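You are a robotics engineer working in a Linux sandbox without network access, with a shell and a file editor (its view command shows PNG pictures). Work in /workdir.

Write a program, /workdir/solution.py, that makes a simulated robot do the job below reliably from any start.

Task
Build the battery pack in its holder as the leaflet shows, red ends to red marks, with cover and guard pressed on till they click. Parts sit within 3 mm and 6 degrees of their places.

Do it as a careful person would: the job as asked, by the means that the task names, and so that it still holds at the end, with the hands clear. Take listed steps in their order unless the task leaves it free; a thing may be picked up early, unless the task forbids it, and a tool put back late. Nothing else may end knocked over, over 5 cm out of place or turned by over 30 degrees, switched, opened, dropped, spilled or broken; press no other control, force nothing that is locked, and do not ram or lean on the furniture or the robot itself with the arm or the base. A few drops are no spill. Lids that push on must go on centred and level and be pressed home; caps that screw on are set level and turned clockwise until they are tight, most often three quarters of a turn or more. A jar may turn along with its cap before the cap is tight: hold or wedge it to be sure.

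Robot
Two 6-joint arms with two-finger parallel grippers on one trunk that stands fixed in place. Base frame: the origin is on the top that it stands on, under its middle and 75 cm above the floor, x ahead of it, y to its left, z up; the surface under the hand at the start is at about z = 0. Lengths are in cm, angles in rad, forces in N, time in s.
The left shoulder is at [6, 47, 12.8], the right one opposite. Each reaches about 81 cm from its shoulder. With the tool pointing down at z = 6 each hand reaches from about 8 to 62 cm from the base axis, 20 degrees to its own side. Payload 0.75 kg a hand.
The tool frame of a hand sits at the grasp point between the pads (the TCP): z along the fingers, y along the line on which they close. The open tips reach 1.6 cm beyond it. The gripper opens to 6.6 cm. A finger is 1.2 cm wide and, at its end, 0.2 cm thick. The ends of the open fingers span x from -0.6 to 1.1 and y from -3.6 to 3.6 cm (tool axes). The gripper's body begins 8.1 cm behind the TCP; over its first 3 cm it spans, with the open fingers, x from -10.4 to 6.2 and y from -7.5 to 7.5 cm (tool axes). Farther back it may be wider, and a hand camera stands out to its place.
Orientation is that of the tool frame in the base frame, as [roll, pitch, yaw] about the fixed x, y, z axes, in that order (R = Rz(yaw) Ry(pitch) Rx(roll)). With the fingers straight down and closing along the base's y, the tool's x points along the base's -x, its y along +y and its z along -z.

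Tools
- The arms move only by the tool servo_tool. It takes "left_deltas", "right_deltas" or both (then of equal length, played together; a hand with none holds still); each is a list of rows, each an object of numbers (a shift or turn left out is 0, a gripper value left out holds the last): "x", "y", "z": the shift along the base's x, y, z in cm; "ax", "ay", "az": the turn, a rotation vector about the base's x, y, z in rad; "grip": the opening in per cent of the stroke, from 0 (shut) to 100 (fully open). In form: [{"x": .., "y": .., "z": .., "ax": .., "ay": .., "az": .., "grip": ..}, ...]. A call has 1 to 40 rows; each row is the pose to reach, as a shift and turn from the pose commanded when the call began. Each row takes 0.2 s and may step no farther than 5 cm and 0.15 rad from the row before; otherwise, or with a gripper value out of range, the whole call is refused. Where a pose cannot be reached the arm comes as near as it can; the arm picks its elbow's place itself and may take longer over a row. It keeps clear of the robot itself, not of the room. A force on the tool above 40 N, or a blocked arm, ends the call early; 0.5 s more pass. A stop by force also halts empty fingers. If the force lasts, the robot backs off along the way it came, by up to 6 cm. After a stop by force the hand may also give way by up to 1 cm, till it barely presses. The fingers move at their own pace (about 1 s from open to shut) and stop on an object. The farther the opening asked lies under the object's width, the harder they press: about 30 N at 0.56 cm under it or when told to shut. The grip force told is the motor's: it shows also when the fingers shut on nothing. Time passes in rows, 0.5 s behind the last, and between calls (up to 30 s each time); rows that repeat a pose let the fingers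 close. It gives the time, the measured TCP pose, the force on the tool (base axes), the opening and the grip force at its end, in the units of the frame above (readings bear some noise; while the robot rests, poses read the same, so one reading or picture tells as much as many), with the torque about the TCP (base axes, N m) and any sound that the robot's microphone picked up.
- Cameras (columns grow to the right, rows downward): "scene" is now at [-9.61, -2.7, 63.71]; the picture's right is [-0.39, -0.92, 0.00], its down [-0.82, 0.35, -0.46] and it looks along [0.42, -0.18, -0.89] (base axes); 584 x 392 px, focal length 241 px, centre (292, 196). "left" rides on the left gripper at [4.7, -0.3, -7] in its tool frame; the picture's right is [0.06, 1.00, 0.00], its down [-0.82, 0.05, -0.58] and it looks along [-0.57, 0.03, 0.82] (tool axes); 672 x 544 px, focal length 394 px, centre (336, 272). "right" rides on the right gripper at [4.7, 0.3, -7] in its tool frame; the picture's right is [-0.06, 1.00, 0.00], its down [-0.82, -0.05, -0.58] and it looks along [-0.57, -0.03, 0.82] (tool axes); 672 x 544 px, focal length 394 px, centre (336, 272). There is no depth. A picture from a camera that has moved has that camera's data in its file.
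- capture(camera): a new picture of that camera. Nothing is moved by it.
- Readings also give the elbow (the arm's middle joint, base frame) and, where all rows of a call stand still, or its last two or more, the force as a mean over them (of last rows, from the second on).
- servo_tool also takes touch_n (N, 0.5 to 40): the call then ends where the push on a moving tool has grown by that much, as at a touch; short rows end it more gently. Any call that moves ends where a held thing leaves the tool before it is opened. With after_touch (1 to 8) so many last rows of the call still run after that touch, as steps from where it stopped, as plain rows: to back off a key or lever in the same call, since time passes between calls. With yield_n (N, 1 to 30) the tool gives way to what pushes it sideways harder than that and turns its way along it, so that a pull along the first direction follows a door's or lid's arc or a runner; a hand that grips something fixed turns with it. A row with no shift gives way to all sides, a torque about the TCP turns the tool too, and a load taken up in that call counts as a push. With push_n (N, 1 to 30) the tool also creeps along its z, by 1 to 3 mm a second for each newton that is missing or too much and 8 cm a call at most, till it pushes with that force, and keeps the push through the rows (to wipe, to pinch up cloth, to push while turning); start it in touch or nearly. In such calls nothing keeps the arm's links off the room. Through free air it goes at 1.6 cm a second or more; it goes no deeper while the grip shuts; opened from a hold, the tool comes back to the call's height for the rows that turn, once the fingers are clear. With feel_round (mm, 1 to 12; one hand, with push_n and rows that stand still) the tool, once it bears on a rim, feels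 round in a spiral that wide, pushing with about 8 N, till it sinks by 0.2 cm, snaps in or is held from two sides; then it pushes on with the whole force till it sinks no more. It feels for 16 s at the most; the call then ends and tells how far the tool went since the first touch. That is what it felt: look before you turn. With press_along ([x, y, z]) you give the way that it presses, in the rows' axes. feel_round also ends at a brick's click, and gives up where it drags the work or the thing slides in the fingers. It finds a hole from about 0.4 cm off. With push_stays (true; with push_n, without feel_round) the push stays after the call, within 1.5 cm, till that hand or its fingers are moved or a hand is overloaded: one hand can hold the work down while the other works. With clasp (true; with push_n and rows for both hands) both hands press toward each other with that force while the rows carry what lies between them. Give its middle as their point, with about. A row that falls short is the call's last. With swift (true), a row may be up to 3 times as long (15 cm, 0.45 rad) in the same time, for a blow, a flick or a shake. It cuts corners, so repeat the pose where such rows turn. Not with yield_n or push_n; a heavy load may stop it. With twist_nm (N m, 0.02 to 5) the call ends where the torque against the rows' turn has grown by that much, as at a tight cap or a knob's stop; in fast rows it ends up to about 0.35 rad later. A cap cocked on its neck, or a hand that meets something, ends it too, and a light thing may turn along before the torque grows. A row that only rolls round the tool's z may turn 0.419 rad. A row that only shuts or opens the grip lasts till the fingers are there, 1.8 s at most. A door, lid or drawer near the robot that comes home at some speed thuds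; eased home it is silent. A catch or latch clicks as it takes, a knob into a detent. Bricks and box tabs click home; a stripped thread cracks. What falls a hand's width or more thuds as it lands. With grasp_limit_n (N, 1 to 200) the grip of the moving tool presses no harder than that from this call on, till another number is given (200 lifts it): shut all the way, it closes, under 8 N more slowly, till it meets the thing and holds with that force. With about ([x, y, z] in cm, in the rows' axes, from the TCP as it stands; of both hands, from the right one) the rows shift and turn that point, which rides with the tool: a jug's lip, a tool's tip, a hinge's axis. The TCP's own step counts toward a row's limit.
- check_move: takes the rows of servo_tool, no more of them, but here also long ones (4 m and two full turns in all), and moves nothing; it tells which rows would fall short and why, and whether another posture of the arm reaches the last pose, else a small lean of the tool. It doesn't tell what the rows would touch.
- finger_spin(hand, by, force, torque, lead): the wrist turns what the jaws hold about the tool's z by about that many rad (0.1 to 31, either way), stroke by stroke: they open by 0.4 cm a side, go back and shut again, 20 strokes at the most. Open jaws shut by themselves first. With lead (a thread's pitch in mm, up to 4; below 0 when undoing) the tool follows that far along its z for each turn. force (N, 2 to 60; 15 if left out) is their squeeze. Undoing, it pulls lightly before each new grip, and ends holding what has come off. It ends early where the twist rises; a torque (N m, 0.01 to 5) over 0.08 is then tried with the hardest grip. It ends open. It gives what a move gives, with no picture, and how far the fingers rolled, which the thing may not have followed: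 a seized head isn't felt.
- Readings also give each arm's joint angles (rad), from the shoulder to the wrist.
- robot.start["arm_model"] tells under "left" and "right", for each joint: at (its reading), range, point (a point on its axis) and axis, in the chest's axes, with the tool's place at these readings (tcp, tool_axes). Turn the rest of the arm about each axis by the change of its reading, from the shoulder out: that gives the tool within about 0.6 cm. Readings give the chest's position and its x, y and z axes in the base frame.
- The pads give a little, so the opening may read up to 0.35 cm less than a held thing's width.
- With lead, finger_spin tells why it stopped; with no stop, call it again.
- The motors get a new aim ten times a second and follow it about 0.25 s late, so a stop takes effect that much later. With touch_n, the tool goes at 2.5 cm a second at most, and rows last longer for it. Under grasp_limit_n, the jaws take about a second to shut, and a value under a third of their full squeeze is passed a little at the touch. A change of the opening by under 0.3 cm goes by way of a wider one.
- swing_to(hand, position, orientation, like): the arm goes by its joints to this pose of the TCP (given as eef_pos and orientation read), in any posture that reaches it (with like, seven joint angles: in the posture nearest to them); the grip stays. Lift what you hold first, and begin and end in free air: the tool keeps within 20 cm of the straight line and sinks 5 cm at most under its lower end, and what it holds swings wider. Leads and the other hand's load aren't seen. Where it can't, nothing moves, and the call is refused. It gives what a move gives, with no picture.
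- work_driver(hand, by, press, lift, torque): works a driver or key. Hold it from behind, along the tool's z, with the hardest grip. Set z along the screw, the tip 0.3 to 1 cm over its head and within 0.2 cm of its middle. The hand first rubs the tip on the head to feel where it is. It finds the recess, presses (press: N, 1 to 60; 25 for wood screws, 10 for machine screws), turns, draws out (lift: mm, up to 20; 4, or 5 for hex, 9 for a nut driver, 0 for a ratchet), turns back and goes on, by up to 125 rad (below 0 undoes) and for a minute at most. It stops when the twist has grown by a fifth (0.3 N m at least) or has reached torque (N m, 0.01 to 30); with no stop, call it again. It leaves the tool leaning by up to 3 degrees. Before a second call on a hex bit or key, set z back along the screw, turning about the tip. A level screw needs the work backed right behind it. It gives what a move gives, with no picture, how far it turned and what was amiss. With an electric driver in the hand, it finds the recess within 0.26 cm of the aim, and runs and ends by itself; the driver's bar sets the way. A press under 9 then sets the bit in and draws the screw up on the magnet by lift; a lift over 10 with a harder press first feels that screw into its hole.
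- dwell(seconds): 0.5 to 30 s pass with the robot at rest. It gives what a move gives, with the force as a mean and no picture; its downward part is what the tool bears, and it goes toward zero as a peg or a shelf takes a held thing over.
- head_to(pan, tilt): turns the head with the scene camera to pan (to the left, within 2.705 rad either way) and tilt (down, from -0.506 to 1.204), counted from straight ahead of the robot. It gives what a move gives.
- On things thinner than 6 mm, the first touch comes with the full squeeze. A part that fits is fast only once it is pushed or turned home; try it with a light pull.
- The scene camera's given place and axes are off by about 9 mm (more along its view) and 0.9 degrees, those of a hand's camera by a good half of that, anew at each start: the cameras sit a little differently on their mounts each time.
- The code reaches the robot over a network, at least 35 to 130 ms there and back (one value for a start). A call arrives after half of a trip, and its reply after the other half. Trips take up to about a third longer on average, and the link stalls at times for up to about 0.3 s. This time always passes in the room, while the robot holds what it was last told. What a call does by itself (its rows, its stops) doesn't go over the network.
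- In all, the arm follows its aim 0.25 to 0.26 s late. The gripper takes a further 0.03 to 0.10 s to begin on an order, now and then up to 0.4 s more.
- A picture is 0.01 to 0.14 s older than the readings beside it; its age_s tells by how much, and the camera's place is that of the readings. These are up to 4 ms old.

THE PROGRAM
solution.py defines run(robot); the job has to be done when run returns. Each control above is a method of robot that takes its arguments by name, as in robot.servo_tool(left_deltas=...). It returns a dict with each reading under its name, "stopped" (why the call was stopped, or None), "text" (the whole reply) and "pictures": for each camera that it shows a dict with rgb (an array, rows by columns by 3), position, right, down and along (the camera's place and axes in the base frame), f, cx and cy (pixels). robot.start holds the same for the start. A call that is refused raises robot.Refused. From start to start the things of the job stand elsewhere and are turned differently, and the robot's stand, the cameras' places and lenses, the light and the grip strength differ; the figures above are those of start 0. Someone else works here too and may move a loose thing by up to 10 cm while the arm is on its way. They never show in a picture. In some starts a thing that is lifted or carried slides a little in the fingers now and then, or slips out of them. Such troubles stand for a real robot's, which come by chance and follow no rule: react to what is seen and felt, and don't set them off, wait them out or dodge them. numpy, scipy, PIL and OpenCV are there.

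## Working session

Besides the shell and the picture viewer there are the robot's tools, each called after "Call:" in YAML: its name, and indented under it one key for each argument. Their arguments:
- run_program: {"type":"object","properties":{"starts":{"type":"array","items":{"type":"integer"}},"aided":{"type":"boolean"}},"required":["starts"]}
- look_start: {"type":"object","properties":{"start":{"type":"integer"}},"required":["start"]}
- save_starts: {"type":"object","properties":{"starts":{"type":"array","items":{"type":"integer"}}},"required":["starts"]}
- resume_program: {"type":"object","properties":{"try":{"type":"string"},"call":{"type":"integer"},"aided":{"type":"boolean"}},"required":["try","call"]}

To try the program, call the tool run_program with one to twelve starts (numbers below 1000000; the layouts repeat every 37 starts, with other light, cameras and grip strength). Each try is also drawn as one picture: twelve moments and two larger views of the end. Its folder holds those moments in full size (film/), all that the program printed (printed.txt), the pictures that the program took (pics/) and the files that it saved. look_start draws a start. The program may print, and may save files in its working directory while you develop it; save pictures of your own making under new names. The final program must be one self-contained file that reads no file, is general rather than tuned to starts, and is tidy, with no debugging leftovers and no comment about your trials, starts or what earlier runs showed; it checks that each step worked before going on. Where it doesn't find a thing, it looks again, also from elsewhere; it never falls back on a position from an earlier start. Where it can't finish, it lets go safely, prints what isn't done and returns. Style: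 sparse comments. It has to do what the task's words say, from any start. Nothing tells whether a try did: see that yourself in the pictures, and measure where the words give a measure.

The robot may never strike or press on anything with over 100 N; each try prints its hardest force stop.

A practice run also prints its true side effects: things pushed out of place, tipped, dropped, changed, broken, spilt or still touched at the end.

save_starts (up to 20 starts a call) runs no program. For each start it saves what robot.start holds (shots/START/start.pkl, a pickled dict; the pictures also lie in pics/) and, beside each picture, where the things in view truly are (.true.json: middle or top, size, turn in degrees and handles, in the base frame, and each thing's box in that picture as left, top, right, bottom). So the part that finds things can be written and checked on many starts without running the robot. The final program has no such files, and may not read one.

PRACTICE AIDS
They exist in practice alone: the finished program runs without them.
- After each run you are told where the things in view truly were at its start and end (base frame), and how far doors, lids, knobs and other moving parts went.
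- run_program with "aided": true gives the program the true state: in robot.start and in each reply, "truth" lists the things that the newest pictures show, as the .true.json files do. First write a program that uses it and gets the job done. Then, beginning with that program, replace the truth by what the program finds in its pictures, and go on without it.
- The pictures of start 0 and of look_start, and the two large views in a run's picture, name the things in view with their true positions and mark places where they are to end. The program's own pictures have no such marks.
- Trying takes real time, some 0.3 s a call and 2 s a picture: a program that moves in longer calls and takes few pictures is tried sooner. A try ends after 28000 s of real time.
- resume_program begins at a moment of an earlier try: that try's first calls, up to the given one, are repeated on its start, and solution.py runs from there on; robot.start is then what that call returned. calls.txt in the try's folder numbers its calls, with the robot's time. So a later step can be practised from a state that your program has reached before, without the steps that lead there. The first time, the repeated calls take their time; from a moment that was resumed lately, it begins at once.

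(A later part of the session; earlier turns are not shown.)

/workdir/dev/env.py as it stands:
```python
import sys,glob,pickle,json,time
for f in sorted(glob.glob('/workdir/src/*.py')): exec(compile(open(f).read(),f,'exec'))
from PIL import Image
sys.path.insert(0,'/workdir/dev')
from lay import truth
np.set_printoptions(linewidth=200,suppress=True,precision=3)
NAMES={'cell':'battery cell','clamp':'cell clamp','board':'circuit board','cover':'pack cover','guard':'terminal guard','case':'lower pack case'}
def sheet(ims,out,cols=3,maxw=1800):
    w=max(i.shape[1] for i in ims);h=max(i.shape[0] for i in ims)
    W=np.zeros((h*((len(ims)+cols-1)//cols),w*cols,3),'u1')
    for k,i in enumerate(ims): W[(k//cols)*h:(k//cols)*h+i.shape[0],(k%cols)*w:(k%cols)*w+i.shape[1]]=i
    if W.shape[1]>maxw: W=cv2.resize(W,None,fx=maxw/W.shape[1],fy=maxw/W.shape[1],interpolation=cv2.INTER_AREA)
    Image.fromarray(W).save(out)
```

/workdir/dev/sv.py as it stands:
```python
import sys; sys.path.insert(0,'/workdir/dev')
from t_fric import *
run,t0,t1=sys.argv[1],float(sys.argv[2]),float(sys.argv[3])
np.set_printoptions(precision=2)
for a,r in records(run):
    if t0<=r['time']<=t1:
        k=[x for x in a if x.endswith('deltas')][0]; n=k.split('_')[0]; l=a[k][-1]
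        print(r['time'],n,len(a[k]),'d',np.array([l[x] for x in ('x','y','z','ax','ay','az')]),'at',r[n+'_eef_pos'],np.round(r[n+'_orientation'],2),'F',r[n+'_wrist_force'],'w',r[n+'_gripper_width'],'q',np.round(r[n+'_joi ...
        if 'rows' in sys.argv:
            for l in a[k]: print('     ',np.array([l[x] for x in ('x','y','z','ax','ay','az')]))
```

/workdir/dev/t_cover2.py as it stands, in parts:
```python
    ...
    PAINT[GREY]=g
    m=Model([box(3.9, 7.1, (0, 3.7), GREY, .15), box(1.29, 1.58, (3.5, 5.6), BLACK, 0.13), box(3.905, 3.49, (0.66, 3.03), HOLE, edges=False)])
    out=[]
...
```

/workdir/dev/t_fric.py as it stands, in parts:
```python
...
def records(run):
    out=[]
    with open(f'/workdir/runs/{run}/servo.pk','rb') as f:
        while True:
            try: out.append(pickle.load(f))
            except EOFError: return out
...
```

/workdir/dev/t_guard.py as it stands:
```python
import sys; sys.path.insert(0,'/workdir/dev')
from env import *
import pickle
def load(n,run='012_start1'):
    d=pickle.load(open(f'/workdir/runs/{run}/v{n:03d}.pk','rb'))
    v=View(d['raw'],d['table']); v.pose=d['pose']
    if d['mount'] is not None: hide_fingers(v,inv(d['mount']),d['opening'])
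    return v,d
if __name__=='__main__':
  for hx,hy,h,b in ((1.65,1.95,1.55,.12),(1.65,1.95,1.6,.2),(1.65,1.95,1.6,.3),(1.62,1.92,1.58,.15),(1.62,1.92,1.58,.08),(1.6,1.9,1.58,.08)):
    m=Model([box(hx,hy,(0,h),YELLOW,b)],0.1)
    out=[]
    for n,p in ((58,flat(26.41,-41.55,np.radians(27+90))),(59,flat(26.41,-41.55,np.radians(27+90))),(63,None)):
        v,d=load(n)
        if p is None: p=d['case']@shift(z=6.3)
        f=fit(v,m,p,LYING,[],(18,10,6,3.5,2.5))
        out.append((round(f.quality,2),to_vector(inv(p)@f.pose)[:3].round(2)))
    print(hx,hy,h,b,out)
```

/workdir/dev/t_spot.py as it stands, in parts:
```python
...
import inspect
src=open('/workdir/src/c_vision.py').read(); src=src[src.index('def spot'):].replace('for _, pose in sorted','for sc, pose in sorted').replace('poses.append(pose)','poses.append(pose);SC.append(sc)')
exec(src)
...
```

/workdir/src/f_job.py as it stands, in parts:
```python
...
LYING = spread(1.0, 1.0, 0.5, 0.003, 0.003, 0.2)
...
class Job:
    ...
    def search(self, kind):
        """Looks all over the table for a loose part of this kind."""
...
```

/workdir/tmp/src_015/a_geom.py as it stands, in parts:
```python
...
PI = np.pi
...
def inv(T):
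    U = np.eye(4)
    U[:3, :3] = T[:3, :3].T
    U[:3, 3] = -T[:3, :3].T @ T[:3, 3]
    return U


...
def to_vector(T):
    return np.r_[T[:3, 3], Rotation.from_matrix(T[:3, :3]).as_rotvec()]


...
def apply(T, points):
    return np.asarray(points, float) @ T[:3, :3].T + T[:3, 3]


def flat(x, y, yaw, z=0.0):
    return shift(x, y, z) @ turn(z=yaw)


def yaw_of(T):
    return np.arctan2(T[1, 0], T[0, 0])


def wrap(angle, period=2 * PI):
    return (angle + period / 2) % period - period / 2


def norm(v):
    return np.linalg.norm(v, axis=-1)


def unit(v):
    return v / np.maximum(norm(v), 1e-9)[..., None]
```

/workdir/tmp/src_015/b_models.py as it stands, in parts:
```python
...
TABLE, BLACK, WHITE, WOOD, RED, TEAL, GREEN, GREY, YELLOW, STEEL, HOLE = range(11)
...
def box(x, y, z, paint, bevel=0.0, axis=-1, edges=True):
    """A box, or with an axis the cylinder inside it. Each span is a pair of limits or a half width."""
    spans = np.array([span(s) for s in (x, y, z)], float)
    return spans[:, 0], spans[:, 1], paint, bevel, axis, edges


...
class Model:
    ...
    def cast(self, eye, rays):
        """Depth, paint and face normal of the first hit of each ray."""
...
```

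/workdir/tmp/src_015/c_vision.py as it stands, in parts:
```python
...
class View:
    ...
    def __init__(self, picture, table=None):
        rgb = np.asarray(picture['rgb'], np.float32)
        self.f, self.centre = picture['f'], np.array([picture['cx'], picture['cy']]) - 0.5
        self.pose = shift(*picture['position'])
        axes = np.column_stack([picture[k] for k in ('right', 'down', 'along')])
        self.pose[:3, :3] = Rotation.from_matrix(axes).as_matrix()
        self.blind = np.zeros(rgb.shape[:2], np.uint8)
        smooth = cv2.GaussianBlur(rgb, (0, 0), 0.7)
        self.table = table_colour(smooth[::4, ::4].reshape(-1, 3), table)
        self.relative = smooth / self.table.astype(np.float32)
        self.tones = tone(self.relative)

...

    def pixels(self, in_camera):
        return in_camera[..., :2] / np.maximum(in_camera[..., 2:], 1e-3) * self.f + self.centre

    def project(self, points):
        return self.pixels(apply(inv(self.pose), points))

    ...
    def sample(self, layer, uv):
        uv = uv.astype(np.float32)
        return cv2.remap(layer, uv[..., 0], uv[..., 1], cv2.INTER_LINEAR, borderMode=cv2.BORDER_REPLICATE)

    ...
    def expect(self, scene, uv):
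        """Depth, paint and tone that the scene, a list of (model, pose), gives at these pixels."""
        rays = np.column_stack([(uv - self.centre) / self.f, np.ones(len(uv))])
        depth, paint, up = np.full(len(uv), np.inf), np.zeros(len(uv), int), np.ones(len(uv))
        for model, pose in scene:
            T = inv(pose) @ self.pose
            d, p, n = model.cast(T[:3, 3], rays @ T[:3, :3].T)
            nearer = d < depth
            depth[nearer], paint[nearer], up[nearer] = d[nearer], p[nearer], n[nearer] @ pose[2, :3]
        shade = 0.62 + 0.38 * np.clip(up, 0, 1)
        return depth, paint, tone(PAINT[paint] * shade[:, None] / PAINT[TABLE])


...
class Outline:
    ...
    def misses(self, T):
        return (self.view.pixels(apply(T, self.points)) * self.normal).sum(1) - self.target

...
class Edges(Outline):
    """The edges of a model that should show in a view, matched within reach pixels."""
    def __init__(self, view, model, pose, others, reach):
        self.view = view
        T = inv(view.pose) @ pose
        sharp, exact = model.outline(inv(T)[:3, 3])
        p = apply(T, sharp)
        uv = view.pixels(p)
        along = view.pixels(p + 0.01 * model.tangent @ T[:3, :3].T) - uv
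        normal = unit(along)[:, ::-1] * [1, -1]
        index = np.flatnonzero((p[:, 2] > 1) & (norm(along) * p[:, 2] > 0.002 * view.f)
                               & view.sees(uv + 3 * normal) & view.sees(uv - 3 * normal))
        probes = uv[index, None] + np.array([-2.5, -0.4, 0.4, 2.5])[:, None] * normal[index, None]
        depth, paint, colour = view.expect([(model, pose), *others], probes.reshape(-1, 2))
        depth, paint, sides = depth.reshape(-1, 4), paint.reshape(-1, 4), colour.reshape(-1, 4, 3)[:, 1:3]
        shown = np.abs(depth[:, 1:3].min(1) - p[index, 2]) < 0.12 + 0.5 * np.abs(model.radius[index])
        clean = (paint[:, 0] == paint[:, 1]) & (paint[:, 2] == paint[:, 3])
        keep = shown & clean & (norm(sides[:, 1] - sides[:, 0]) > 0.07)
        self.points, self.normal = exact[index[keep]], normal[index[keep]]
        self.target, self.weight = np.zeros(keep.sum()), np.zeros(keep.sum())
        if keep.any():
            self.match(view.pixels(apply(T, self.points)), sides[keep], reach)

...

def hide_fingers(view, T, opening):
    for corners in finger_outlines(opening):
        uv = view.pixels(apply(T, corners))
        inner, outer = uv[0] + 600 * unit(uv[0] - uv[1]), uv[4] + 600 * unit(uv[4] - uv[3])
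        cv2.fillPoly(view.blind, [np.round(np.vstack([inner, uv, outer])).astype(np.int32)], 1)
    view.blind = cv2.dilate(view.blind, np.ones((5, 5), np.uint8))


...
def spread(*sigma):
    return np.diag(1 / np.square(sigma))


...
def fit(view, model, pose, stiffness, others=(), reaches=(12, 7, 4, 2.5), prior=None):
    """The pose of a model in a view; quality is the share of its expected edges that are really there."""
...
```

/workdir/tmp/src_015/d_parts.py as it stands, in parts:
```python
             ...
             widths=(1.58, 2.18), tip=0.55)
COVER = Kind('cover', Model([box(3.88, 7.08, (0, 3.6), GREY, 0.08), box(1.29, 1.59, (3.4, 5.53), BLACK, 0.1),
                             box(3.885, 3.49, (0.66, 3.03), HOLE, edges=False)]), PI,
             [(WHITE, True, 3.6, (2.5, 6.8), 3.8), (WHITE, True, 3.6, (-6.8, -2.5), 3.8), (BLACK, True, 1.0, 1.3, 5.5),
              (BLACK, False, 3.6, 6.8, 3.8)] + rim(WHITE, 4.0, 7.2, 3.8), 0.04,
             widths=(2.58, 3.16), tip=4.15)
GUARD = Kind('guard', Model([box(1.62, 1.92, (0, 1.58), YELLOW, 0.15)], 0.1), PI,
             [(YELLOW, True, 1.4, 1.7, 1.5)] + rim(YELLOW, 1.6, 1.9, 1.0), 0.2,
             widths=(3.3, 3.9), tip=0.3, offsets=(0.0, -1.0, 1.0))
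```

View /workdir/runs/017_start38/film.png

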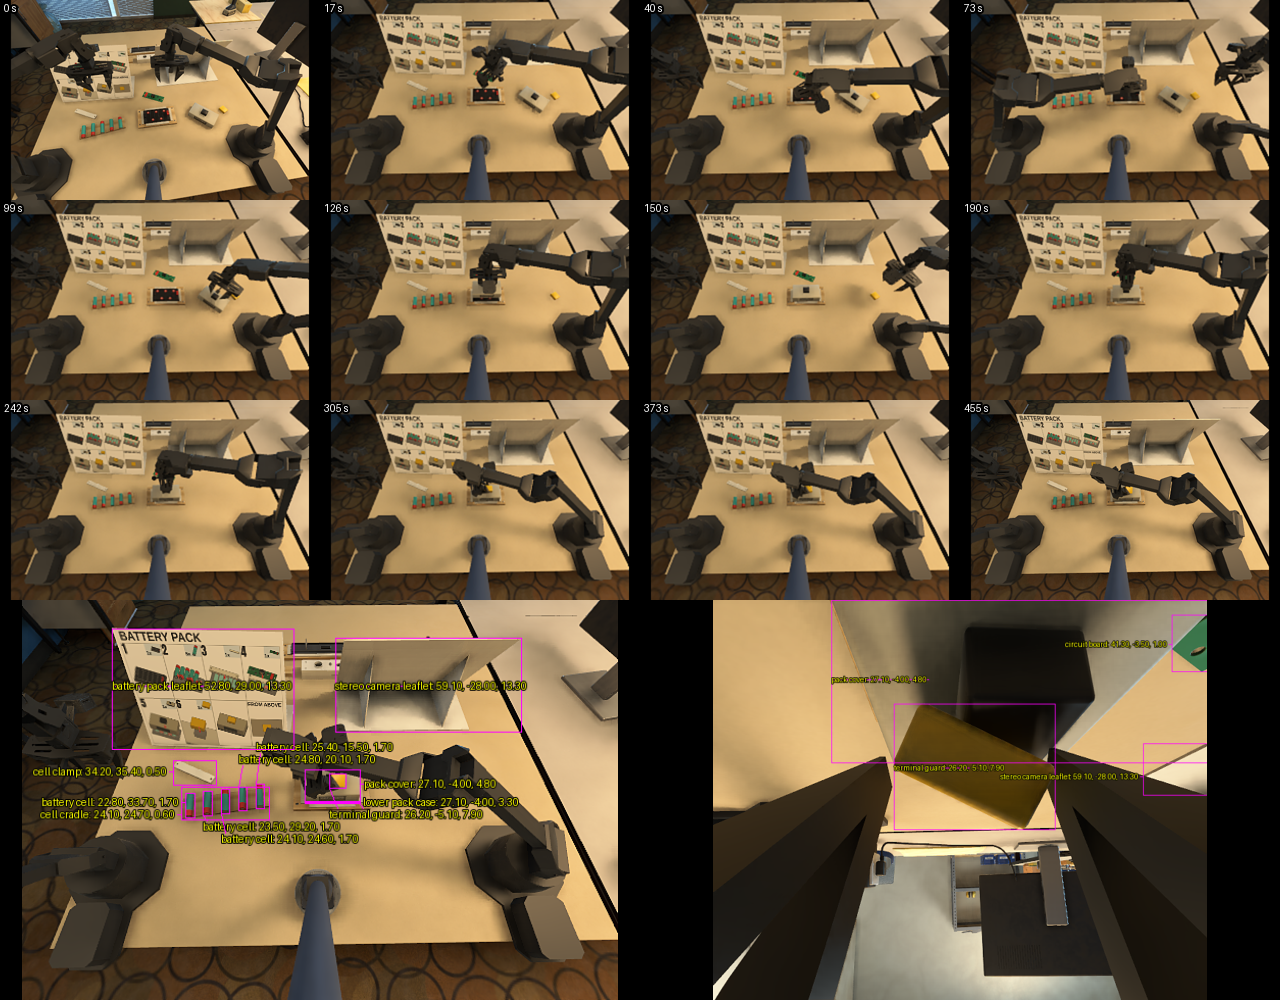

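```bash
cd /workdir; python3 - <<'EOF'
p='src/c_vision.py'; s=open(p).read()
s=s.replace('''        self.blind = np.zeros(rgb.shape[:2], np.uint8)
''','''        self.blind = self.backdrop = np.zeros(rgb.shape[:2], np.uint8)
''')
s=s.replace('''    def pixels(self, in_camera):''','''    def between_fingers(self):
        """The same view for a thing that shows in front of the fingers."""
        view = copy.copy(self)
        view.blind, view.backdrop = self.backdrop, self.blind
        return view

    def pixels(self, in_camera):''')
s=s.replace('''        depth, paint, up = np.full(len(uv), np.inf), np.zeros(len(uv), int), np.ones(len(uv))
        for model, pose in scene:
            T = inv(pose) @ self.pose
            d, p, n = model.cast(T[:3, 3], rays @ T[:3, :3].T)
            nearer = d < depth
''','''        finger = self.sample(self.backdrop, uv[None])[0] > 0 if len(uv) else np.zeros(0, bool)
        depth, paint, up = np.full(len(uv), np.inf), np.where(finger, BLACK, TABLE), np.ones(len(uv))
        for i, (model, pose) in enumerate(scene):
            T = inv(pose) @ self.pose
            d, p, n = model.cast(T[:3, 3], rays @ T[:3, :3].T)
            nearer = (d < depth) & ~(finger & (i > 0))
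''')
s=s.replace('''def hide_fingers(view, T, opening):
''','''def hide_fingers(view, T, opening):
    view.blind = view.blind.copy()
''')
s=s.replace('''        keep = shown & clean & (norm(sides[:, 1] - sides[:, 0]) > 0.07)
''','''        crisp = (paint[:, 1] != paint[:, 2]) | (model.bevel[index] < 0.11)
        keep = shown & clean & crisp & (norm(sides[:, 1] - sides[:, 0]) > 0.07)
''')
open(p,'w').write(s)
EOF
cat > dev/t_gfit.py <<'EOF'
import sys,re; sys.path.insert(0,'/workdir/dev')
from t_guard import *
from scipy.optimize import least_squares
np.set_printoptions(precision=3)
V=[]
for run,ns in (('012_start1',None),('015_start1',(78,81,98)),('015_start27',(59,)),('017_start1',(17,)),('017_start38',(19,25,26))):
    if ns is None:
        ns=[int(re.search(r' f(\d+)_',l)[1]) for l in open(f'/workdir/runs/{run}/printed.txt') if 'held guard' in l][:1]
    for n in ns:
        v,d=load(n,run); tool=v.pose@inv(d['mount'])
        V.append((run,n,v.between_fingers(),tool,d['held'],[(Model(d['solids']),d['case'])]))
def model(p):
    m=Model([box(p[0],p[1],(0,p[2]),YELLOW,0.2)],0.1)
    vert=np.abs(m.tangent[:,2])>0.5; top=~vert&(m.point[:,2]>0.8)
    m.exact=np.where(vert,p[4],np.where(top,p[3],p[5]))
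    ol=Model.outline
    def outline(eye):
        b=m.bevel; m.bevel=m.exact; r=ol(m,eye); m.bevel=b; return r
    m.outline=outline
    return m
def rms(p,show=False):
    m=model(p); out=[]
    for i,(run,n,v,tool,held,others) in enumerate(V):
        f=fit(v,m,P[i],spread(1,1,1,.3,.3,.3),others,(14,8,4,2.5) if show else (2.5,2.5))
        P[i]=f.pose if show else P[i]
        e=Edges(v,m,f.pose,others,2.5); r=e.misses(inv(v.pose)@f.pose)[e.weight>0.3]
        out.append(np.mean(np.minimum(r**2,1.5)))
        if show:
            T=inv(tool)@f.pose
            # position of the guard's bottom middle and its tilt in the tool frame
            print(run,n,'q',round(f.quality,2),f.count,'rms',round(np.sqrt(out[-1]),2),'at',T[:3,3],'tilt',(np.cross([0,0,-1],T[:3,2])*57.3)[:2],'yaw',round(wrap(yaw_of(T),PI/2)*57.3,2))
    return np.mean(out)
P=[tool@held for _,_,_,tool,held,_ in V]
if __name__=='__main__':
    p=np.array([1.65,1.95,1.6,0.2,0.2,0.2])
    print(rms(p,True))
    for it in range(2):
        for k in (3,4,5,2,0):
            xs=p[k]+np.array([-0.08,-0.04,0,0.04,0.08])*(0.3 if k==0 else 1)
            ys=[rms(np.r_[p[:k],x,p[k+1:]]) for x in xs]
            p[k]=xs[np.argmin(ys)]; print(k,xs,np.array(ys))
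        print(p,rms(p,True))
EOF
python3 dev/t_gfit.py
```

```text
012_start1 60 q 0.78 171 rms 0.21 at [ 0.417 -0.003  1.908] tilt [0.116 3.111] yaw 0.14
015_start1 78 q 0.76 172 rms 0.26 at [ 0.471 -0.002  1.904] tilt [0.124 3.004] yaw 0.1
015_start1 81 q 0.78 170 rms 0.26 at [0.454 0.032 1.794] tilt [-2.929  2.51 ] yaw 0.2
015_start1 98 q 0.97 139 rms 0.26 at [0.332 0.002 1.775] tilt [ 0.036 -2.989] yaw 0.4
015_start27 59 q 0.93 171 rms 0.27 at [ 0.408 -0.002  1.94 ] tilt [0.118 0.075] yaw 0.17
017_start1 17 q 0.79 170 rms 0.29 at [ 0.341 -0.006  1.968] tilt [0.067 0.516] yaw -0.17
017_start38 19 q 0.98 171 rms 0.29 at [0.346 0.031 1.953] tilt [-1.423  3.898] yaw -0.14
017_start38 25 q 0.98 170 rms 0.24 at [0.51  0.006 1.625] tilt [-0.549 20.174] yaw 0.87
017_start38 26 q 0.71 171 rms 0.64 at [0.503 0.002 1.456] tilt [-0.002 36.381] yaw 0.53
0.10569784677234577
3 [0.12 0.16 0.2  0.24 0.28] [0.264 0.131 0.077 0.075 0.123]
4 [0.12 0.16 0.2  0.24 0.28] [0.336 0.155 0.075 0.145 0.307]
5 [0.12 0.16 0.2  0.24 0.28] [0.18  0.088 0.075 0.078 0.147]
2 [1.52 1.56 1.6  1.64 1.68] [0.237 0.13  0.075 0.095 0.259]
0 [1.626 1.638 1.65  1.662 1.674] [0.189 0.09  0.075 0.105 0.204]
012_start1 60 q 0.79 170 rms 0.18 at [ 0.421 -0.002  1.879] tilt [0.083 2.926] yaw 0.11
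015_start1 78 q 0.76 172 rms 0.19 at [ 0.475 -0.001  1.874] tilt [0.087 2.912] yaw 0.04
015_start1 81 q 0.76 170 rms 0.29 at [0.458 0.032 1.764] tilt [-3.     2.411] yaw 0.12
015_start1 98 q 0.97 141 rms 0.22 at [0.34  0.002 1.744] tilt [ 0.039 -2.867] yaw 0.39
015_start27 59 q 0.93 166 rms 0.22 at [0.414 0.    1.908] tilt [0.016 0.134] yaw 0.17
017_start1 17 q 0.79 170 rms 0.23 at [ 0.346 -0.005  1.937] tilt [0.056 0.465] yaw -0.21
017_start38 19 q 0.98 171 rms 0.23 at [0.351 0.03  1.924] tilt [-1.395  3.989] yaw -0.15
017_start38 25 q 0.98 172 rms 0.26 at [0.514 0.006 1.598] tilt [-0.52  20.197] yaw 0.87
017_start38 26 q 0.93 173 rms 0.48 at [0.556 0.004 1.387] tilt [-0.128 36.366] yaw 0.7
[1.65 1.95 1.6  0.24 0.2  0.2 ] 0.07210603388968792
3 [0.16 0.2  0.24 0.28 0.32] [0.129 0.078 0.073 0.097 0.186]
4 [0.12 0.16 0.2  0.24 0.28] [0.347 0.166 0.073 0.144 0.307]
5 [0.12 0.16 0.2  0.24 0.28] [0.175 0.09  0.073 0.089 0.147]
2 [1.52 1.56 1.6  1.64 1.68] [0.255 0.13  0.073 0.095 0.298]
0 [1.626 1.638 1.65  1.662 1.674] [0.187 0.089 0.073 0.106 0.211]
012_start1 60 q 0.79 170 rms 0.17 at [ 0.421 -0.002  1.878] tilt [0.087 2.962] yaw 0.12
015_start1 78 q 0.76 172 rms 0.19 at [ 0.475 -0.001  1.874] tilt [0.084 2.916] yaw 0.04
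015_start1 81 q 0.76 169 rms 0.28 at [0.458 0.033 1.764] tilt [-3.024  2.421] yaw 0.1
015_start1 98 q 0.97 141 rms 0.22 at [0.34  0.002 1.744] tilt [ 0.027 -2.857] yaw 0.4
015_start27 59 q 0.93 167 rms 0.21 at [0.415 0.    1.907] tilt [0.002 0.133] yaw 0.17
017_start1 17 q 0.79 170 rms 0.23 at [ 0.346 -0.005  1.937] tilt [0.057 0.456] yaw -0.21
017_start38 19 q 0.98 171 rms 0.22 at [0.351 0.03  1.924] tilt [-1.395  3.987] yaw -0.15
017_start38 25 q 0.98 172 rms 0.26 at [0.515 0.006 1.598] tilt [-0.519 20.192] yaw 0.87
017_start38 26 q 0.92 173 rms 0.48 at [0.556 0.004 1.387] tilt [-0.094 36.365] yaw 0.69
[1.65 1.95 1.6  0.24 0.2  0.2 ] 0.07042900935115591
```

```bash
cd /workdir; sed -i 's/box(1.62, 1.92, (0, 1.58), YELLOW, 0.15)/box(1.65, 1.95, (0, 1.6), YELLOW, 0.2)/' src/d_parts.py
cat > dev/t_cfit.py <<'EOF'
import sys,re; sys.path.insert(0,'/workdir/dev')
from t_guard import *
np.set_printoptions(precision=3)
V=[];P=[]
for run in ('012_start1','015_start1','015_start27','017_start1','017_start38'):
    first=True
    for l in open(f'/workdir/runs/{run}/printed.txt'):
        m=re.search(r'(locate|held) cover q=(\S+) n=\d+ f(\d+)_\d+ at \[(.*?)\]',l)
        if not m or float(m[2])<0.6: continue
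        v,d=load(int(m[3]),run)
        if m[1]=='held':
            if not first: continue
            first=False; p=v.pose@inv(d['mount'])@d['held']; others=[(Model(d['solids']),d['case'])]
        else:
            at=np.array(m[4].split(),float); others=[]
            p=max((fit(v,COVER.model,flat(at[0],at[1],a,at[2]),LYING,[],(10,6,3.5,2.5)) for a in np.radians([47,-43,]+list(range(0,180,12)) if '27' in run else [47])),key=lambda f:f.quality).pose
        V.append((run,m[1],m[3],v,others)); P.append(p)
def model(p):
    return Model([box(3.9,7.1,(0,p[0]),GREY,p[1]),box(1.3,1.6,(3.3,p[2]),BLACK,p[3]),box(3.905,3.49,(0.66,3.03),HOLE,edges=False)])
def rms(p,show=False):
    m=model(p); out=[]
    for i,(run,w,n,v,others) in enumerate(V):
        f=fit(v,m,P[i],spread(1,1,1,.3,.3,.3),others,(6,4,2.5) if show else (2.5,2.5))
        P[i]=f.pose if show else P[i]
        e=Edges(v,m,f.pose,others,2.5); r=e.misses(inv(v.pose)@f.pose)[e.weight>0.3]
        out.append(np.mean(np.minimum(r**2,1.5)))
        if show: print(run,w,n,'q',round(f.quality,2),f.count,'rms',round(np.sqrt(out[-1]),2),'z',round(f.pose[2,3],2),'tilt',f.pose[:2,2]*57.3)
    return np.mean(out)
p=np.array([3.6,0.1,5.6,0.16])
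print(rms(p,True))
for it in range(2):
    for k in (3,1,2,0):
        xs=p[k]+np.array([-0.06,-0.03,0,0.03,0.06])
        ys=[rms(np.r_[p[:k],x,p[k+1:]]) for x in xs]
        p[k]=xs[np.argmin(ys)]; print(k,xs,np.array(ys))
print(p,rms(p,True))
EOF
time python3 dev/t_cfit.py
```

```text
012_start1 locate 053 q 0.08 200 rms 0.16 z -0.0 tilt [-0.23   0.543]
012_start1 held 054 q 0.86 123 rms 0.46 z 4.92 tilt [ 0.707 -0.255]
015_start1 locate 071 q 0.11 319 rms 0.28 z 0.61 tilt [-2.13   1.527]
015_start1 locate 072 q 0.07 271 rms 0.69 z -0.51 tilt [0.649 3.631]
015_start1 held 073 q 0.86 118 rms 0.36 z 6.86 tilt [0.1   1.384]
015_start27 locate 052 q 0.79 318 rms 0.58 z -0.1 tilt [0.179 0.764]
015_start27 locate 053 q 0.97 166 rms 0.41 z -0.08 tilt [-0.136  0.173]
015_start27 held 054 q 0.85 113 rms 0.48 z 7.05 tilt [ 0.405 -0.793]
017_start1 locate 010 q 0.12 225 rms 0.22 z 0.1 tilt [-1.685  1.042]
017_start1 locate 011 q 0.14 205 rms 0.25 z -0.2 tilt [ 0.841 -1.288]
017_start1 held 012 q 0.83 131 rms 0.48 z 8.84 tilt [0.129 0.487]
017_start38 locate 010 q 0.09 218 rms 0.21 z -0.01 tilt [-4.136 -0.78 ]
017_start38 locate 011 q 0.15 199 rms 0.26 z 0.35 tilt [0.041 0.066]
017_start38 held 012 q 0.75 100 rms 0.46 z 8.81 tilt [-0.345  0.239]
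0.16487935889246777
3 [0.1  0.13 0.16 0.19 0.22] [0.192 0.184 0.154 0.164 0.157]
1 [0.04 0.07 0.1  0.13 0.16] [0.155 0.148 0.154 0.13  0.155]
2 [5.54 5.57 5.6  5.63 5.66] [0.148 0.105 0.13  0.155 0.124]
0 [3.54 3.57 3.6  3.63 3.66] [0.189 0.152 0.105 0.137 0.109]
3 [0.1  0.13 0.16 0.19 0.22] [0.171 0.137 0.105 0.124 0.081]
1 [0.07 0.1  0.13 0.16 0.19] [0.192 0.124 0.081 0.09  0.146]
2 [5.51 5.54 5.57 5.6  5.63] [0.157 0.099 0.081 0.143 0.151]
0 [3.54 3.57 3.6  3.63 3.66] [0.191 0.112 0.081 0.145 0.203]
012_start1 locate 053 q 0.08 201 rms 0.15 z 0.02 tilt [-0.31   0.151]
012_start1 held 054 q 0.96 106 rms 0.28 z 4.94 tilt [ 0.272 -0.569]
015_start1 locate 071 q 0.13 287 rms 0.29 z 0.67 tilt [-1.533  2.669]
015_start1 locate 072 q 0.09 270 rms 0.55 z -0.24 tilt [ 8.284 -0.796]
015_start1 held 073 q 0.94 122 rms 0.39 z 6.88 tilt [-0.8    1.032]
015_start27 locate 052 q 0.86 251 rms 0.22 z -0.09 tilt [-0.092  0.162]
015_start27 locate 053 q 0.97 168 rms 0.34 z -0.05 tilt [-0.119  0.21 ]
015_start27 held 054 q 0.96 99 rms 0.3 z 7.08 tilt [-0.095 -0.493]
017_start1 locate 010 q 0.13 227 rms 0.28 z 0.09 tilt [-1.687  0.772]
017_start1 locate 011 q 0.14 207 rms 0.17 z -0.16 tilt [ 1.014 -1.25 ]
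017_start1 held 012 q 0.93 109 rms 0.28 z 8.87 tilt [-0.223  0.256]
017_start38 locate 010 q 0.12 198 rms 0.36 z -0.05 tilt [-1.287  0.853]
017_start38 locate 011 q 0.15 202 rms 0.14 z 0.33 tilt [-0.267  0.149]
017_start38 held 012 q 0.94 85 rms 0.26 z 8.82 tilt [0.251 0.185]
[3.6  0.13 5.57 0.22] 0.09216841731972854
real	0m19.031s
user	0m19.011s
sys	0m0.172s
```

```bash
cd /workdir; sed -i 's/else \[47\]/else [-43]/; s/p=np.array(\[3.6,0.1,5.6,0.16\])/p=np.array([3.6,0.15,5.6,0.2])/; s/\[-0.06,-0.03,0,0.03,0.06\]/[-0.036,-0.018,0,0.018,0.036]/' dev/t_cfit.py; python3 dev/t_cfit.py
```

```text
012_start1 locate 053 q 0.97 167 rms 0.38 z 0.04 tilt [-0.586  0.483]
012_start1 held 054 q 0.9 105 rms 0.53 z 4.95 tilt [ 0.507 -0.445]
015_start1 locate 071 q 0.93 249 rms 0.41 z 0.19 tilt [0.055 0.46 ]
015_start1 locate 072 q 0.93 195 rms 0.42 z 0.2 tilt [0.034 0.417]
015_start1 held 073 q 0.86 120 rms 0.29 z 6.9 tilt [-0.12   1.333]
015_start27 locate 052 q 0.85 249 rms 0.25 z -0.07 tilt [-0.032  0.374]
015_start27 locate 053 q 0.97 169 rms 0.37 z -0.04 tilt [-0.058  0.403]
015_start27 held 054 q 0.85 99 rms 0.53 z 7.08 tilt [ 0.284 -0.387]
017_start1 locate 010 q 0.95 202 rms 0.24 z -0.02 tilt [-0.741  0.325]
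017_start1 locate 011 q 0.98 168 rms 0.39 z 0.03 tilt [-0.564  0.456]
017_start1 held 012 q 0.8 105 rms 0.58 z 8.88 tilt [-0.235  0.277]
017_start38 locate 010 q 0.97 201 rms 0.32 z 0.02 tilt [-0.904  0.361]
017_start38 locate 011 q 0.86 188 rms 0.56 z 0.04 tilt [-0.79   0.505]
017_start38 held 012 q 0.83 96 rms 0.34 z 8.82 tilt [0.859 0.364]
0.1720965139793404
3 [0.164 0.182 0.2   0.218 0.236] [0.213 0.172 0.156 0.16  0.119]
1 [0.114 0.132 0.15  0.168 0.186] [0.11  0.107 0.119 0.136 0.158]
2 [5.564 5.582 5.6   5.618 5.636] [0.128 0.109 0.107 0.129 0.167]
0 [3.564 3.582 3.6   3.618 3.636] [0.166 0.132 0.107 0.109 0.124]
3 [0.2   0.218 0.236 0.254 0.272] [0.158 0.13  0.107 0.134 0.183]
1 [0.096 0.114 0.132 0.15  0.168] [0.162 0.11  0.107 0.119 0.136]
2 [5.564 5.582 5.6   5.618 5.636] [0.128 0.109 0.107 0.129 0.167]
0 [3.564 3.582 3.6   3.618 3.636] [0.166 0.132 0.107 0.109 0.124]
012_start1 locate 053 q 0.98 167 rms 0.32 z 0.03 tilt [-0.472  0.406]
012_start1 held 054 q 0.95 107 rms 0.31 z 4.94 tilt [ 0.415 -0.575]
015_start1 locate 071 q 0.94 251 rms 0.38 z 0.17 tilt [0.066 0.556]
015_start1 locate 072 q 0.94 194 rms 0.36 z 0.19 tilt [0.08  0.431]
015_start1 held 073 q 0.94 121 rms 0.42 z 6.88 tilt [-0.804  1.099]
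015_start27 locate 052 q 0.85 251 rms 0.24 z -0.09 tilt [-0.054  0.288]
015_start27 locate 053 q 0.97 169 rms 0.36 z -0.05 tilt [-0.09   0.318]
015_start27 held 054 q 0.96 100 rms 0.33 z 7.08 tilt [ 0.074 -0.51 ]
017_start1 locate 010 q 0.94 205 rms 0.22 z -0.03 tilt [-0.611  0.242]
017_start1 locate 011 q 0.98 168 rms 0.34 z 0.02 tilt [-0.446  0.38 ]
017_start1 held 012 q 0.93 107 rms 0.23 z 8.87 tilt [-0.106  0.229]
017_start38 locate 010 q 0.98 201 rms 0.27 z 0.01 tilt [-0.784  0.236]
017_start38 locate 011 q 0.93 188 rms 0.46 z 0.05 tilt [-0.586  0.324]
017_start38 held 012 q 0.94 85 rms 0.28 z 8.82 tilt [0.476 0.175]
[3.6   0.132 5.6   0.236] 0.10777438803748628
```

```bash
cd /workdir; python3 - <<'EOF'
p='src/d_parts.py'; s=open(p).read()
s=s.replace("box(3.88, 7.08, (0, 3.6), GREY, 0.08), box(1.29, 1.59, (3.4, 5.53), BLACK, 0.1),","box(3.9, 7.1, (0, 3.6), GREY, 0.13), box(1.3, 1.6, (3.3, 5.6), BLACK, 0.24),")
s=s.replace("box(3.885, 3.49,","box(3.905, 3.49,")
open(p,'w').write(s)
EOF
cat > dev/t_cov4.py <<'EOF'
import sys,re; sys.path.insert(0,'/workdir/dev')
from t_guard import *
np.set_printoptions(precision=2)
ims=[]
cov=[(l+[0,0,2],h+[0,0,2],p,b,a,e) for l,h,p,b,a,e in COVER.model.solids]
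off=lambda S:[s[:5]+(False,) for s in S]
for run,ns in (('012_start1',(60,61)),('015_start1',(78,79,98,99)),('015_start27',(59,60)),('017_start1',(17,18)),('017_start38',(19,20,23))):
    for n in ns:
        v,d=load(n,run); tool=v.pose@inv(d['mount'])
        base=d['solids'][:-3]
        g=fit(v.between_fingers(),GUARD.model,tool@d['held'],spread(.5,.5,.5,.2,.2,.2),[(Model(base+cov),d['case'])],(14,8,4,2.5))
        out=[]
        for S in (base+off(cov),off(base)+cov,off(base)+off(cov[:1])+cov[1:],base+cov):
            m=Model(S)
            f=fit(v,m,d['case'],spread(0.2,0.2,0.2,.008,.008,.008),[(GUARD.model,g.pose)],(10,6,3.5,2.5))
            top=apply(inv(d['case'])@f.pose,[0,0,7.6])-[0,0,7.6]
            out.append(f'q{f.quality:.2f} n{f.count:3d} {top} {to_vector(inv(d["case"])@f.pose)[5]*57.3:5.2f}')
        print(run,n,' | '.join(out))
        m=Model(off(base)+cov); f=fit(v,m,d['case'],spread(0.2,0.2,0.2,.008,.008,.008),[(GUARD.model,g.pose)],(10,6,3.5,2.5))
        im=(255*np.clip(v.relative*v.table/255,0,1)**0.7).astype('u1')
        for vv,mm,pp,oo in ((v,m,f.pose,[(GUARD.model,g.pose)]),(v.between_fingers(),GUARD.model,g.pose,[(m,f.pose)])):
            e=Edges(vv,mm,pp,oo,2.5); T=inv(v.pose)@pp
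            for q,r,w in zip(v.pixels(apply(T,e.points)),e.misses(T),e.weight):
                cv2.circle(im,tuple(int(x) for x in np.round(q)),1,(0,255,0) if w>0 and abs(r)<1.2 else (0,60,255),-1)
        ims.append(im[::-1,::-1])
sheet([ims[i] for i in (2,3,6,7,10,11)],'/workdir/tmp/m.png')
EOF
python3 dev/t_cov4.py
```

```text
012_start1 60 q0.56 n113 [ 0.04  0.02 -0.03]  0.14 | q0.91 n 89 [ 0.01 -0.04 -0.02]  0.29 | q0.81 n 22 [ 0.01 -0.04  0.  ]  0.00 | q0.69 n202 [ 0.01 -0.05 -0.02]  0.25
012_start1 61 q0.69 n127 [-0.01  0.02 -0.03]  0.13 | q0.90 n 90 [ 0.01 -0.02  0.01]  0.33 | q0.68 n 15 [-0.   -0.02 -0.  ]  0.00 | q0.72 n223 [-0.02 -0.04 -0.  ]  0.07
015_start1 78 q0.49 n120 [ 0.01  0.07 -0.04] -0.15 | q0.89 n 87 [-0.02  0.06  0.01] -0.03 | q0.85 n 22 [-0.03  0.05  0.  ]  0.00 | q0.70 n207 [-0.02  0.05  0.01] -0.04
015_start1 79 q0.62 n 95 [0.05 0.01 0.  ] -0.08 | q0.90 n 90 [0.02 0.03 0.05]  0.03 | q0.81 n 22 [ 0.03  0.03 -0.  ]  0.00 | q0.79 n187 [0.03 0.03 0.05]  0.02
015_start1 98 q0.95 n 82 [-0.04  0.02 -0.13]  0.01 | q0.93 n 56 [-0.03 -0.03  0.02] -0.02 | q0.85 n 22 [-0.03 -0.03 -0.  ] -0.00 | q0.81 n137 [-0.04 -0.02 -0.12]  0.01
015_start1 99 q0.87 n 26 [ 0. -0. -0.]  0.01 | q0.87 n 63 [ 0.   -0.01  0.  ] -0.07 | q0.00 n  4 [ 0. -0. -0.] -0.00 | q0.82 n 41 [0.01 0.   0.  ] -0.09
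015_start27 59 q0.87 n 82 [-0.03 -0.01 -0.17] -0.01 | q0.96 n 86 [ 0.04 -0.   -0.06] -0.29 | q0.85 n 22 [0.04 0.   0.  ]  0.00 | q0.95 n165 [ 0.04 -0.01 -0.12] -0.26
015_start27 60 q0.00 n  0 [-0. -0. -0.]  0.00 | q0.89 n 72 [-0.01 -0.01 -0.02] -0.08 | q0.50 n 12 [-0.01 -0.01 -0.  ] -0.00 | q0.89 n 72 [-0.01 -0.01 -0.02] -0.08
017_start1 17 q0.53 n135 [-0.02  0.08 -0.  ]  0.05 | q0.93 n 93 [-0.02  0.03 -0.01]  0.13 | q0.86 n 24 [-0.02  0.03 -0.01]  0.00 | q0.72 n225 [-0.02  0.02 -0.02]  0.12
017_start1 18 q0.87 n244 [0.   0.03 0.01] -0.03 | q0.94 n153 [0.04 0.01 0.05]  0.15 | q0.00 n  0 [-0.  0. -0.]  0.00 | q0.88 n395 [0.07 0.01 0.03]  0.01
017_start38 19 q0.78 n106 [ 0.03 -0.01 -0.01] -0.04 | q0.58 n 80 [-0.03  0.06  0.02]  0.14 | q0.86 n 24 [-0.04  0.06 -0.01]  0.00 | q0.68 n164 [-0.04  0.06  0.02]  0.02
017_start38 20 q0.00 n  0 [ 0. -0. -0.]  0.00 | q0.94 n111 [0.   0.05 0.05]  0.28 | q0.75 n 20 [-0.01  0.04 -0.  ]  0.00 | q0.94 n111 [0.   0.05 0.05]  0.28
017_start38 23 q0.00 n  0 [-0. -0. -0.]  0.00 | q0.95 n111 [-0.01  0.15 -0.  ]  0.13 | q0.81 n 22 [-0.02  0.15 -0.  ] -0.00 | q0.95 n111 [-0.01  0.15 -0.  ]  0.13
```

View /workdir/tmp/m.png

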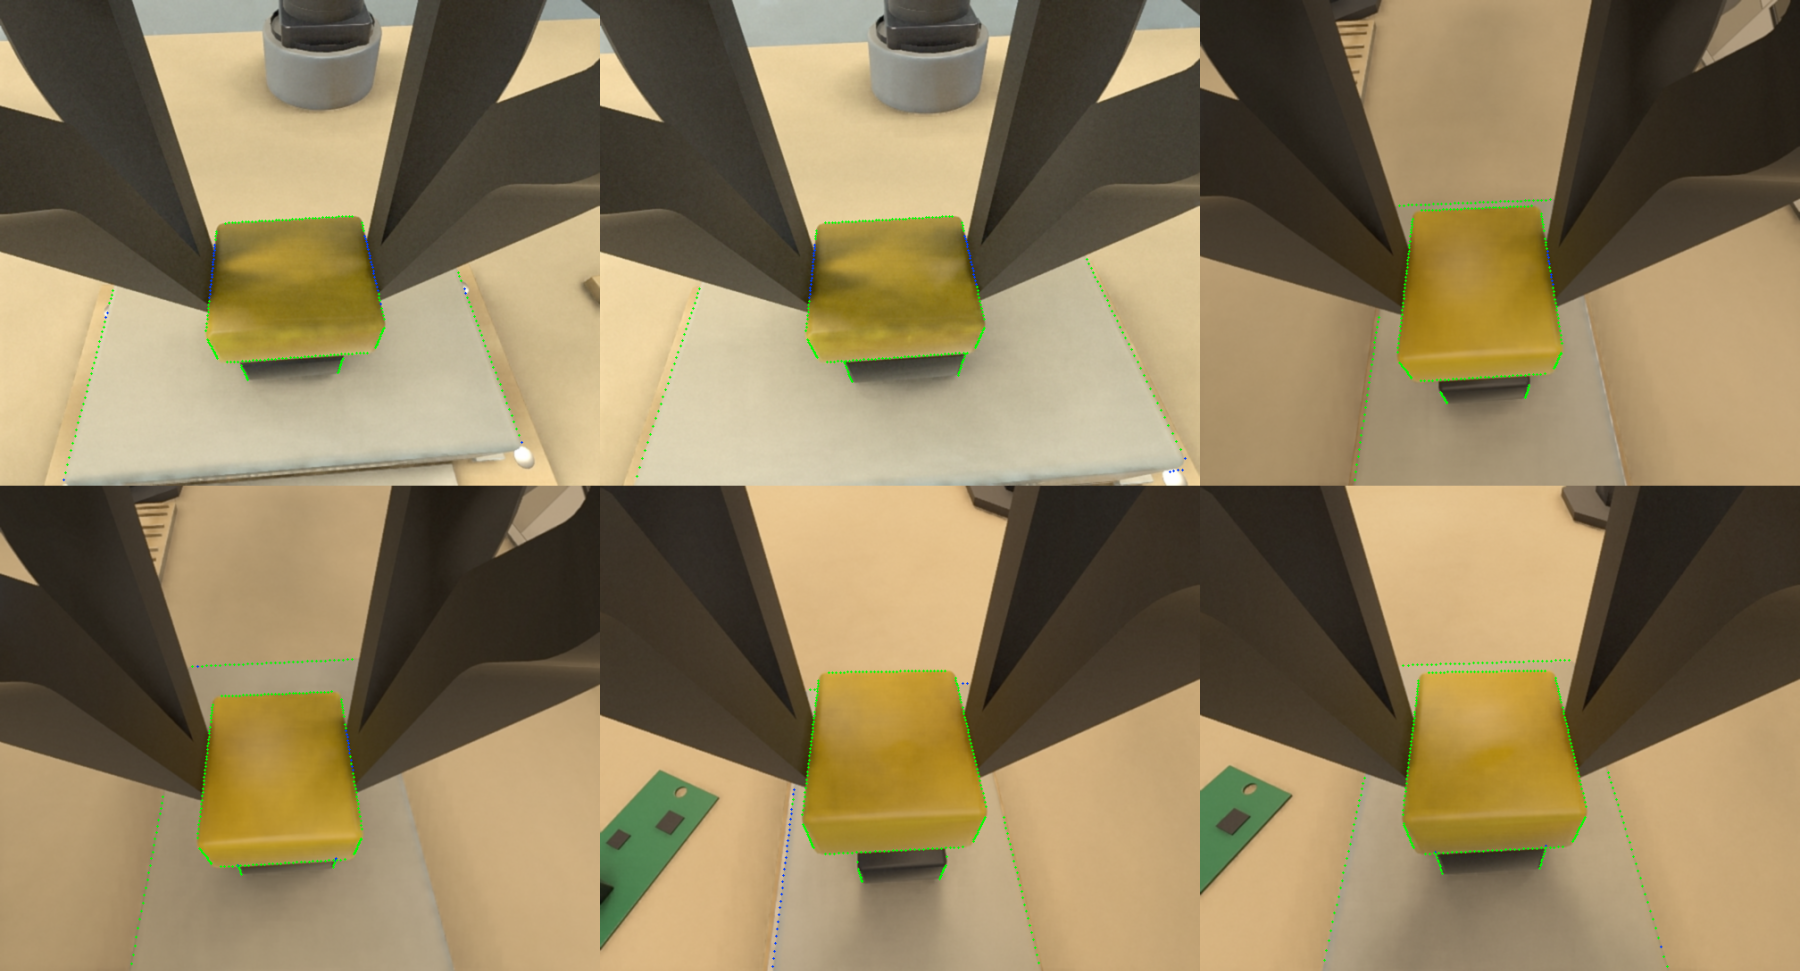

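```bash
cd /workdir; cat > dev/t_cfit2.py <<'EOF'
exec(open('/workdir/dev/t_cfit.py').read().split('def model(p)')[0])
base=[box(3.9,7.1,(0,3.6),GREY,0.13),box(1.3,1.6,(3.3,5.6),BLACK,0.24),box(3.905,3.49,(0.66,3.03),HOLE,edges=False)]
m0=Model(base)
for i,(run,w,n,v,others) in enumerate(V):
    if w=='held': continue
    f=fit(v,m0,P[i],spread(1,1,1,.3,.3,.3),others,(6,4,2.5)); out=[]
    for b in (0.0,0.12,0.24):
        m=Model([base[0][:5]+(False,),box(1.3,1.6,(3.6,5.6),BLACK,b)])
        e=Edges(v,m,f.pose,others,4); k=(e.points[:,2]<3.9)&(e.weight>0.3)&(np.abs(e.normal@unit(np.diff(v.project(apply(f.pose,[[0,0,3.6],[0,0,5]])),axis=0)[0]))>0.5)
        r=e.misses(inv(v.pose)@f.pose)[k]; up=np.sign(e.normal[k]@np.diff(v.project(apply(f.pose,[[0,0,3.6],[0,0,5]])),axis=0)[0])
        out.append((int(k.sum()),round(float(np.median(r*up)),2) if k.any() else None))
    print(run,n,out)
EOF
python3 dev/t_cfit2.py
```

```text
012_start1 053 [(14, -2.98), (12, -1.99), (13, -0.88)]
015_start1 071 [(13, -2.63), (13, -1.7), (13, -0.91)]
015_start1 072 [(12, -3.5), (13, -2.58), (13, -1.58)]
015_start27 052 [(16, -2.01), (16, -1.12), (16, -0.35)]
015_start27 053 [(14, -3.12), (13, -2.06), (13, -1.07)]
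017_start1 010 [(14, -1.89), (14, -1.1), (14, -0.44)]
017_start1 011 [(15, -2.89), (14, -1.91), (14, -0.97)]
017_start38 010 [(4, -2.01), (5, -1.15), (3, -0.47)]
017_start38 011 [(4, -3.29), (4, -2.29), (3, -1.15)]
```

```bash
cd /workdir; python3 dev/sv.py 017_start38 295 306 q | cut -c1-220; python3 dev/sv.py 017_start38 449 460 q | cut -c1-260; tail -5 runs/017_start38/printed.txt | cut -c1-250; python3 - <<'EOF'
import sys; sys.path.insert(0,'/workdir/dev')
from t_fric import *
for a,r in records('017_start38'):
    if 299<r['time']<301: print(r['text'][:300])
EOF
```

```text
296.1 right 5 d [-0.34  0.46  2.4  -0.01  0.    0.01] at [27.29, -3.86, 9.59] [3.09 0.43 1.6 ] F [-3.6, -11.0, -1.0] w 3.19 q [ 1.2   0.77  0.88 -0.22  1.86  2.7 ] 
298.1 right 4 d [-0.48 -0.36 -0.46 -0.32 -0.02 -0.04] at [27.05, -3.68, 9.44] [3.07 0.64 1.58] F [-4.6, -12.6, -1.2] w 3.19 q [ 1.23  1.01  0.5  -0.33  2.19  2.66] 
298.9 right 3 d [-0.24 -0.54 -0.31 -0.11 -0.   -0.02] at [27.04, -3.7, 9.4] [3.07 0.64 1.58] F [2.2, 3.1, 1.0] w 3.19 q [ 1.23  1.01  0.51 -0.33  2.18  2.66] 
299.7 right 2 d [-0.23 -0.52 -0.27 -0.11 -0.   -0.02] at [27.0, -3.83, 9.31] [3.07 0.65 1.57] F [1.1, 2.4, 0.5] w 3.19 q [ 1.23  1.01  0.52 -0.34  2.19  2.66] 
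300.5 right 2 d [-0.19 -0.39 -0.18 -0.1  -0.   -0.02] at [26.93, -3.93, 9.26] [3.07 0.66 1.57] F [0.0, 1.5, 2.1] w 3.19 q [ 1.23  1.01  0.52 -0.34  2.19  2.66] 
301.3 right 2 d [-0.37 -0.17 -0.26 -0.09 -0.   -0.02] at [26.89, -3.98, 9.22] [3.06 0.66 1.56] F [5.2, 14.2, 9.3] w 3.19 q [ 1.24  1.01  0.52 -0.35  2.19  2.66] 
302.1 right 2 d [-0.33 -0.12 -0.22 -0.08  0.   -0.02] at [26.79, -4.14, 9.24] [3.06 0.67 1.56] F [5.3, 15.5, 10.2] w 3.19 q [ 1.24  1.    0.55 -0.35  2.19  2.67] 
302.9 right 2 d [-0.23  0.04 -0.24 -0.07  0.01 -0.02] at [26.76, -4.19, 9.22] [3.05 0.68 1.56] F [5.9, 15.6, 11.3] w 3.19 q [ 1.24  1.    0.55 -0.36  2.19  2.67] 
303.7 right 2 d [-0.2   0.09 -0.22 -0.07  0.01 -0.02] at [26.71, -4.26, 9.22] [3.05 0.68 1.55] F [3.9, 7.2, 7.8] w 3.19 q [ 1.24  1.    0.55 -0.35  2.19  2.68] 
304.5 right 2 d [-0.15  0.16 -0.22 -0.07  0.01 -0.01] at [26.68, -4.37, 9.26] [3.05 0.68 1.55] F [1.7, 3.6, 4.7] w 3.19 q [ 1.24  1.    0.56 -0.35  2.19  2.68] 
305.4 right 2 d [-0.12  0.27 -0.26 -0.06  0.01 -0.01] at [26.63, -4.43, 9.22] [3.05 0.69 1.55] F [5.2, 16.0, 12.3] w 3.19 q [ 1.24  1.    0.56 -0.36  2.19  2.68] 
449.7 right 2 d [ 0.02 -0.03 -0.39 -0.   -0.   -0.  ] at [26.78, -4.17, 9.25] [3.05 0.74 1.68] F [3.4, 8.1, 18.8] w 3.19 q [ 1.27  1.    0.56 -0.45  2.19  2.54] 
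451.2 right 4 d [ 0.1  -0.08  1.77  0.02  0.   -0.15] at [26.77, -4.16, 9.24] [3.04 0.72 1.66] F [0.7, -3.9, 13.9] w 3.19 q [ 1.26  1.    0.56 -0.44  2.19  2.57] 
452.6 right 2 d [ 0.03 -0.05 -0.63 -0.    0.    0.  ] at [26.76, -4.19, 9.22] [3.04 0.72 1.65] F [3.2, 11.9, 23.0] w 3.19 q [ 1.26  1.    0.56 -0.43  2.18  2.57] 
454.2 right 4 d [0. 0. 0. 0. 0. 0.] at [26.24, -4.19, 9.24] [3.04 0.73 1.65] F [-7.9, -10.0, 19.3] w 4.39 q [ 1.27  1.    0.57 -0.43  2.19  2.58] 
455.2 right 5 d [-0.08  0.    1.47 -0.03  0.01 -0.01] at [26.2, -4.21, 9.27] [3.06 0.74 1.67] F [-4.5, -5.5, 13.3] w 4.46 q [ 1.27  1.    0.56 -0.43  2.2   2.57] 
 449.7 felt guard [-0.53 -0.9   1.58  0.33 -0.33  7.82] [ 3.4  8.1 18.8]
 449.7 pushed guard [-0.53 -0.9   1.58  0.33 -0.33  7.82] [ 3.4  8.1 18.8] clicks 1
 449.7 peek guard q=0.91 n=130 f037_053 at [26.1  -4.26  7.85] d [-0.44 -0.9   1.59  0.17 -0.28  7.48]
 452.6   creep [ 0.01  0.03 -7.84  0.06  0.13  0.18] F [ 3.2 11.9 23. ] w 3.19
Not finished: the right arm finds no way back. In place: cover.
time: 299.7
left_eef_pos: [24.54, 47.45, 14.95]
left_orientation: [3.114, 0.005, 3.128]
left_wrist_force: [0.8, -0.2, 0.5]
left_ft_torque: [-0.01, 0.0, 0.0]
left_gripper_width: 6.59
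left_grasp_force: 0.1
left_joint angles: [0.005, -0.559, 0.0, 2.347, -0.028, 1.349, -0.003]
left_elbow: [-4.88, 47.09,
time: 300.5
left_eef_pos: [24.54, 47.45, 14.95]
left_orientation: [3.114, 0.005, 3.128]
left_wrist_force: [0.5, 0.8, 0.9]
left_ft_torque: [-0.02, -0.01, 0.01]
left_gripper_width: 6.59
left_grasp_force: 0.0
left_joint angles: [0.005, -0.559, 0.0, 2.347, -0.028, 1.349, -0.003]
left_elbow: [-4.88, 47.0
```

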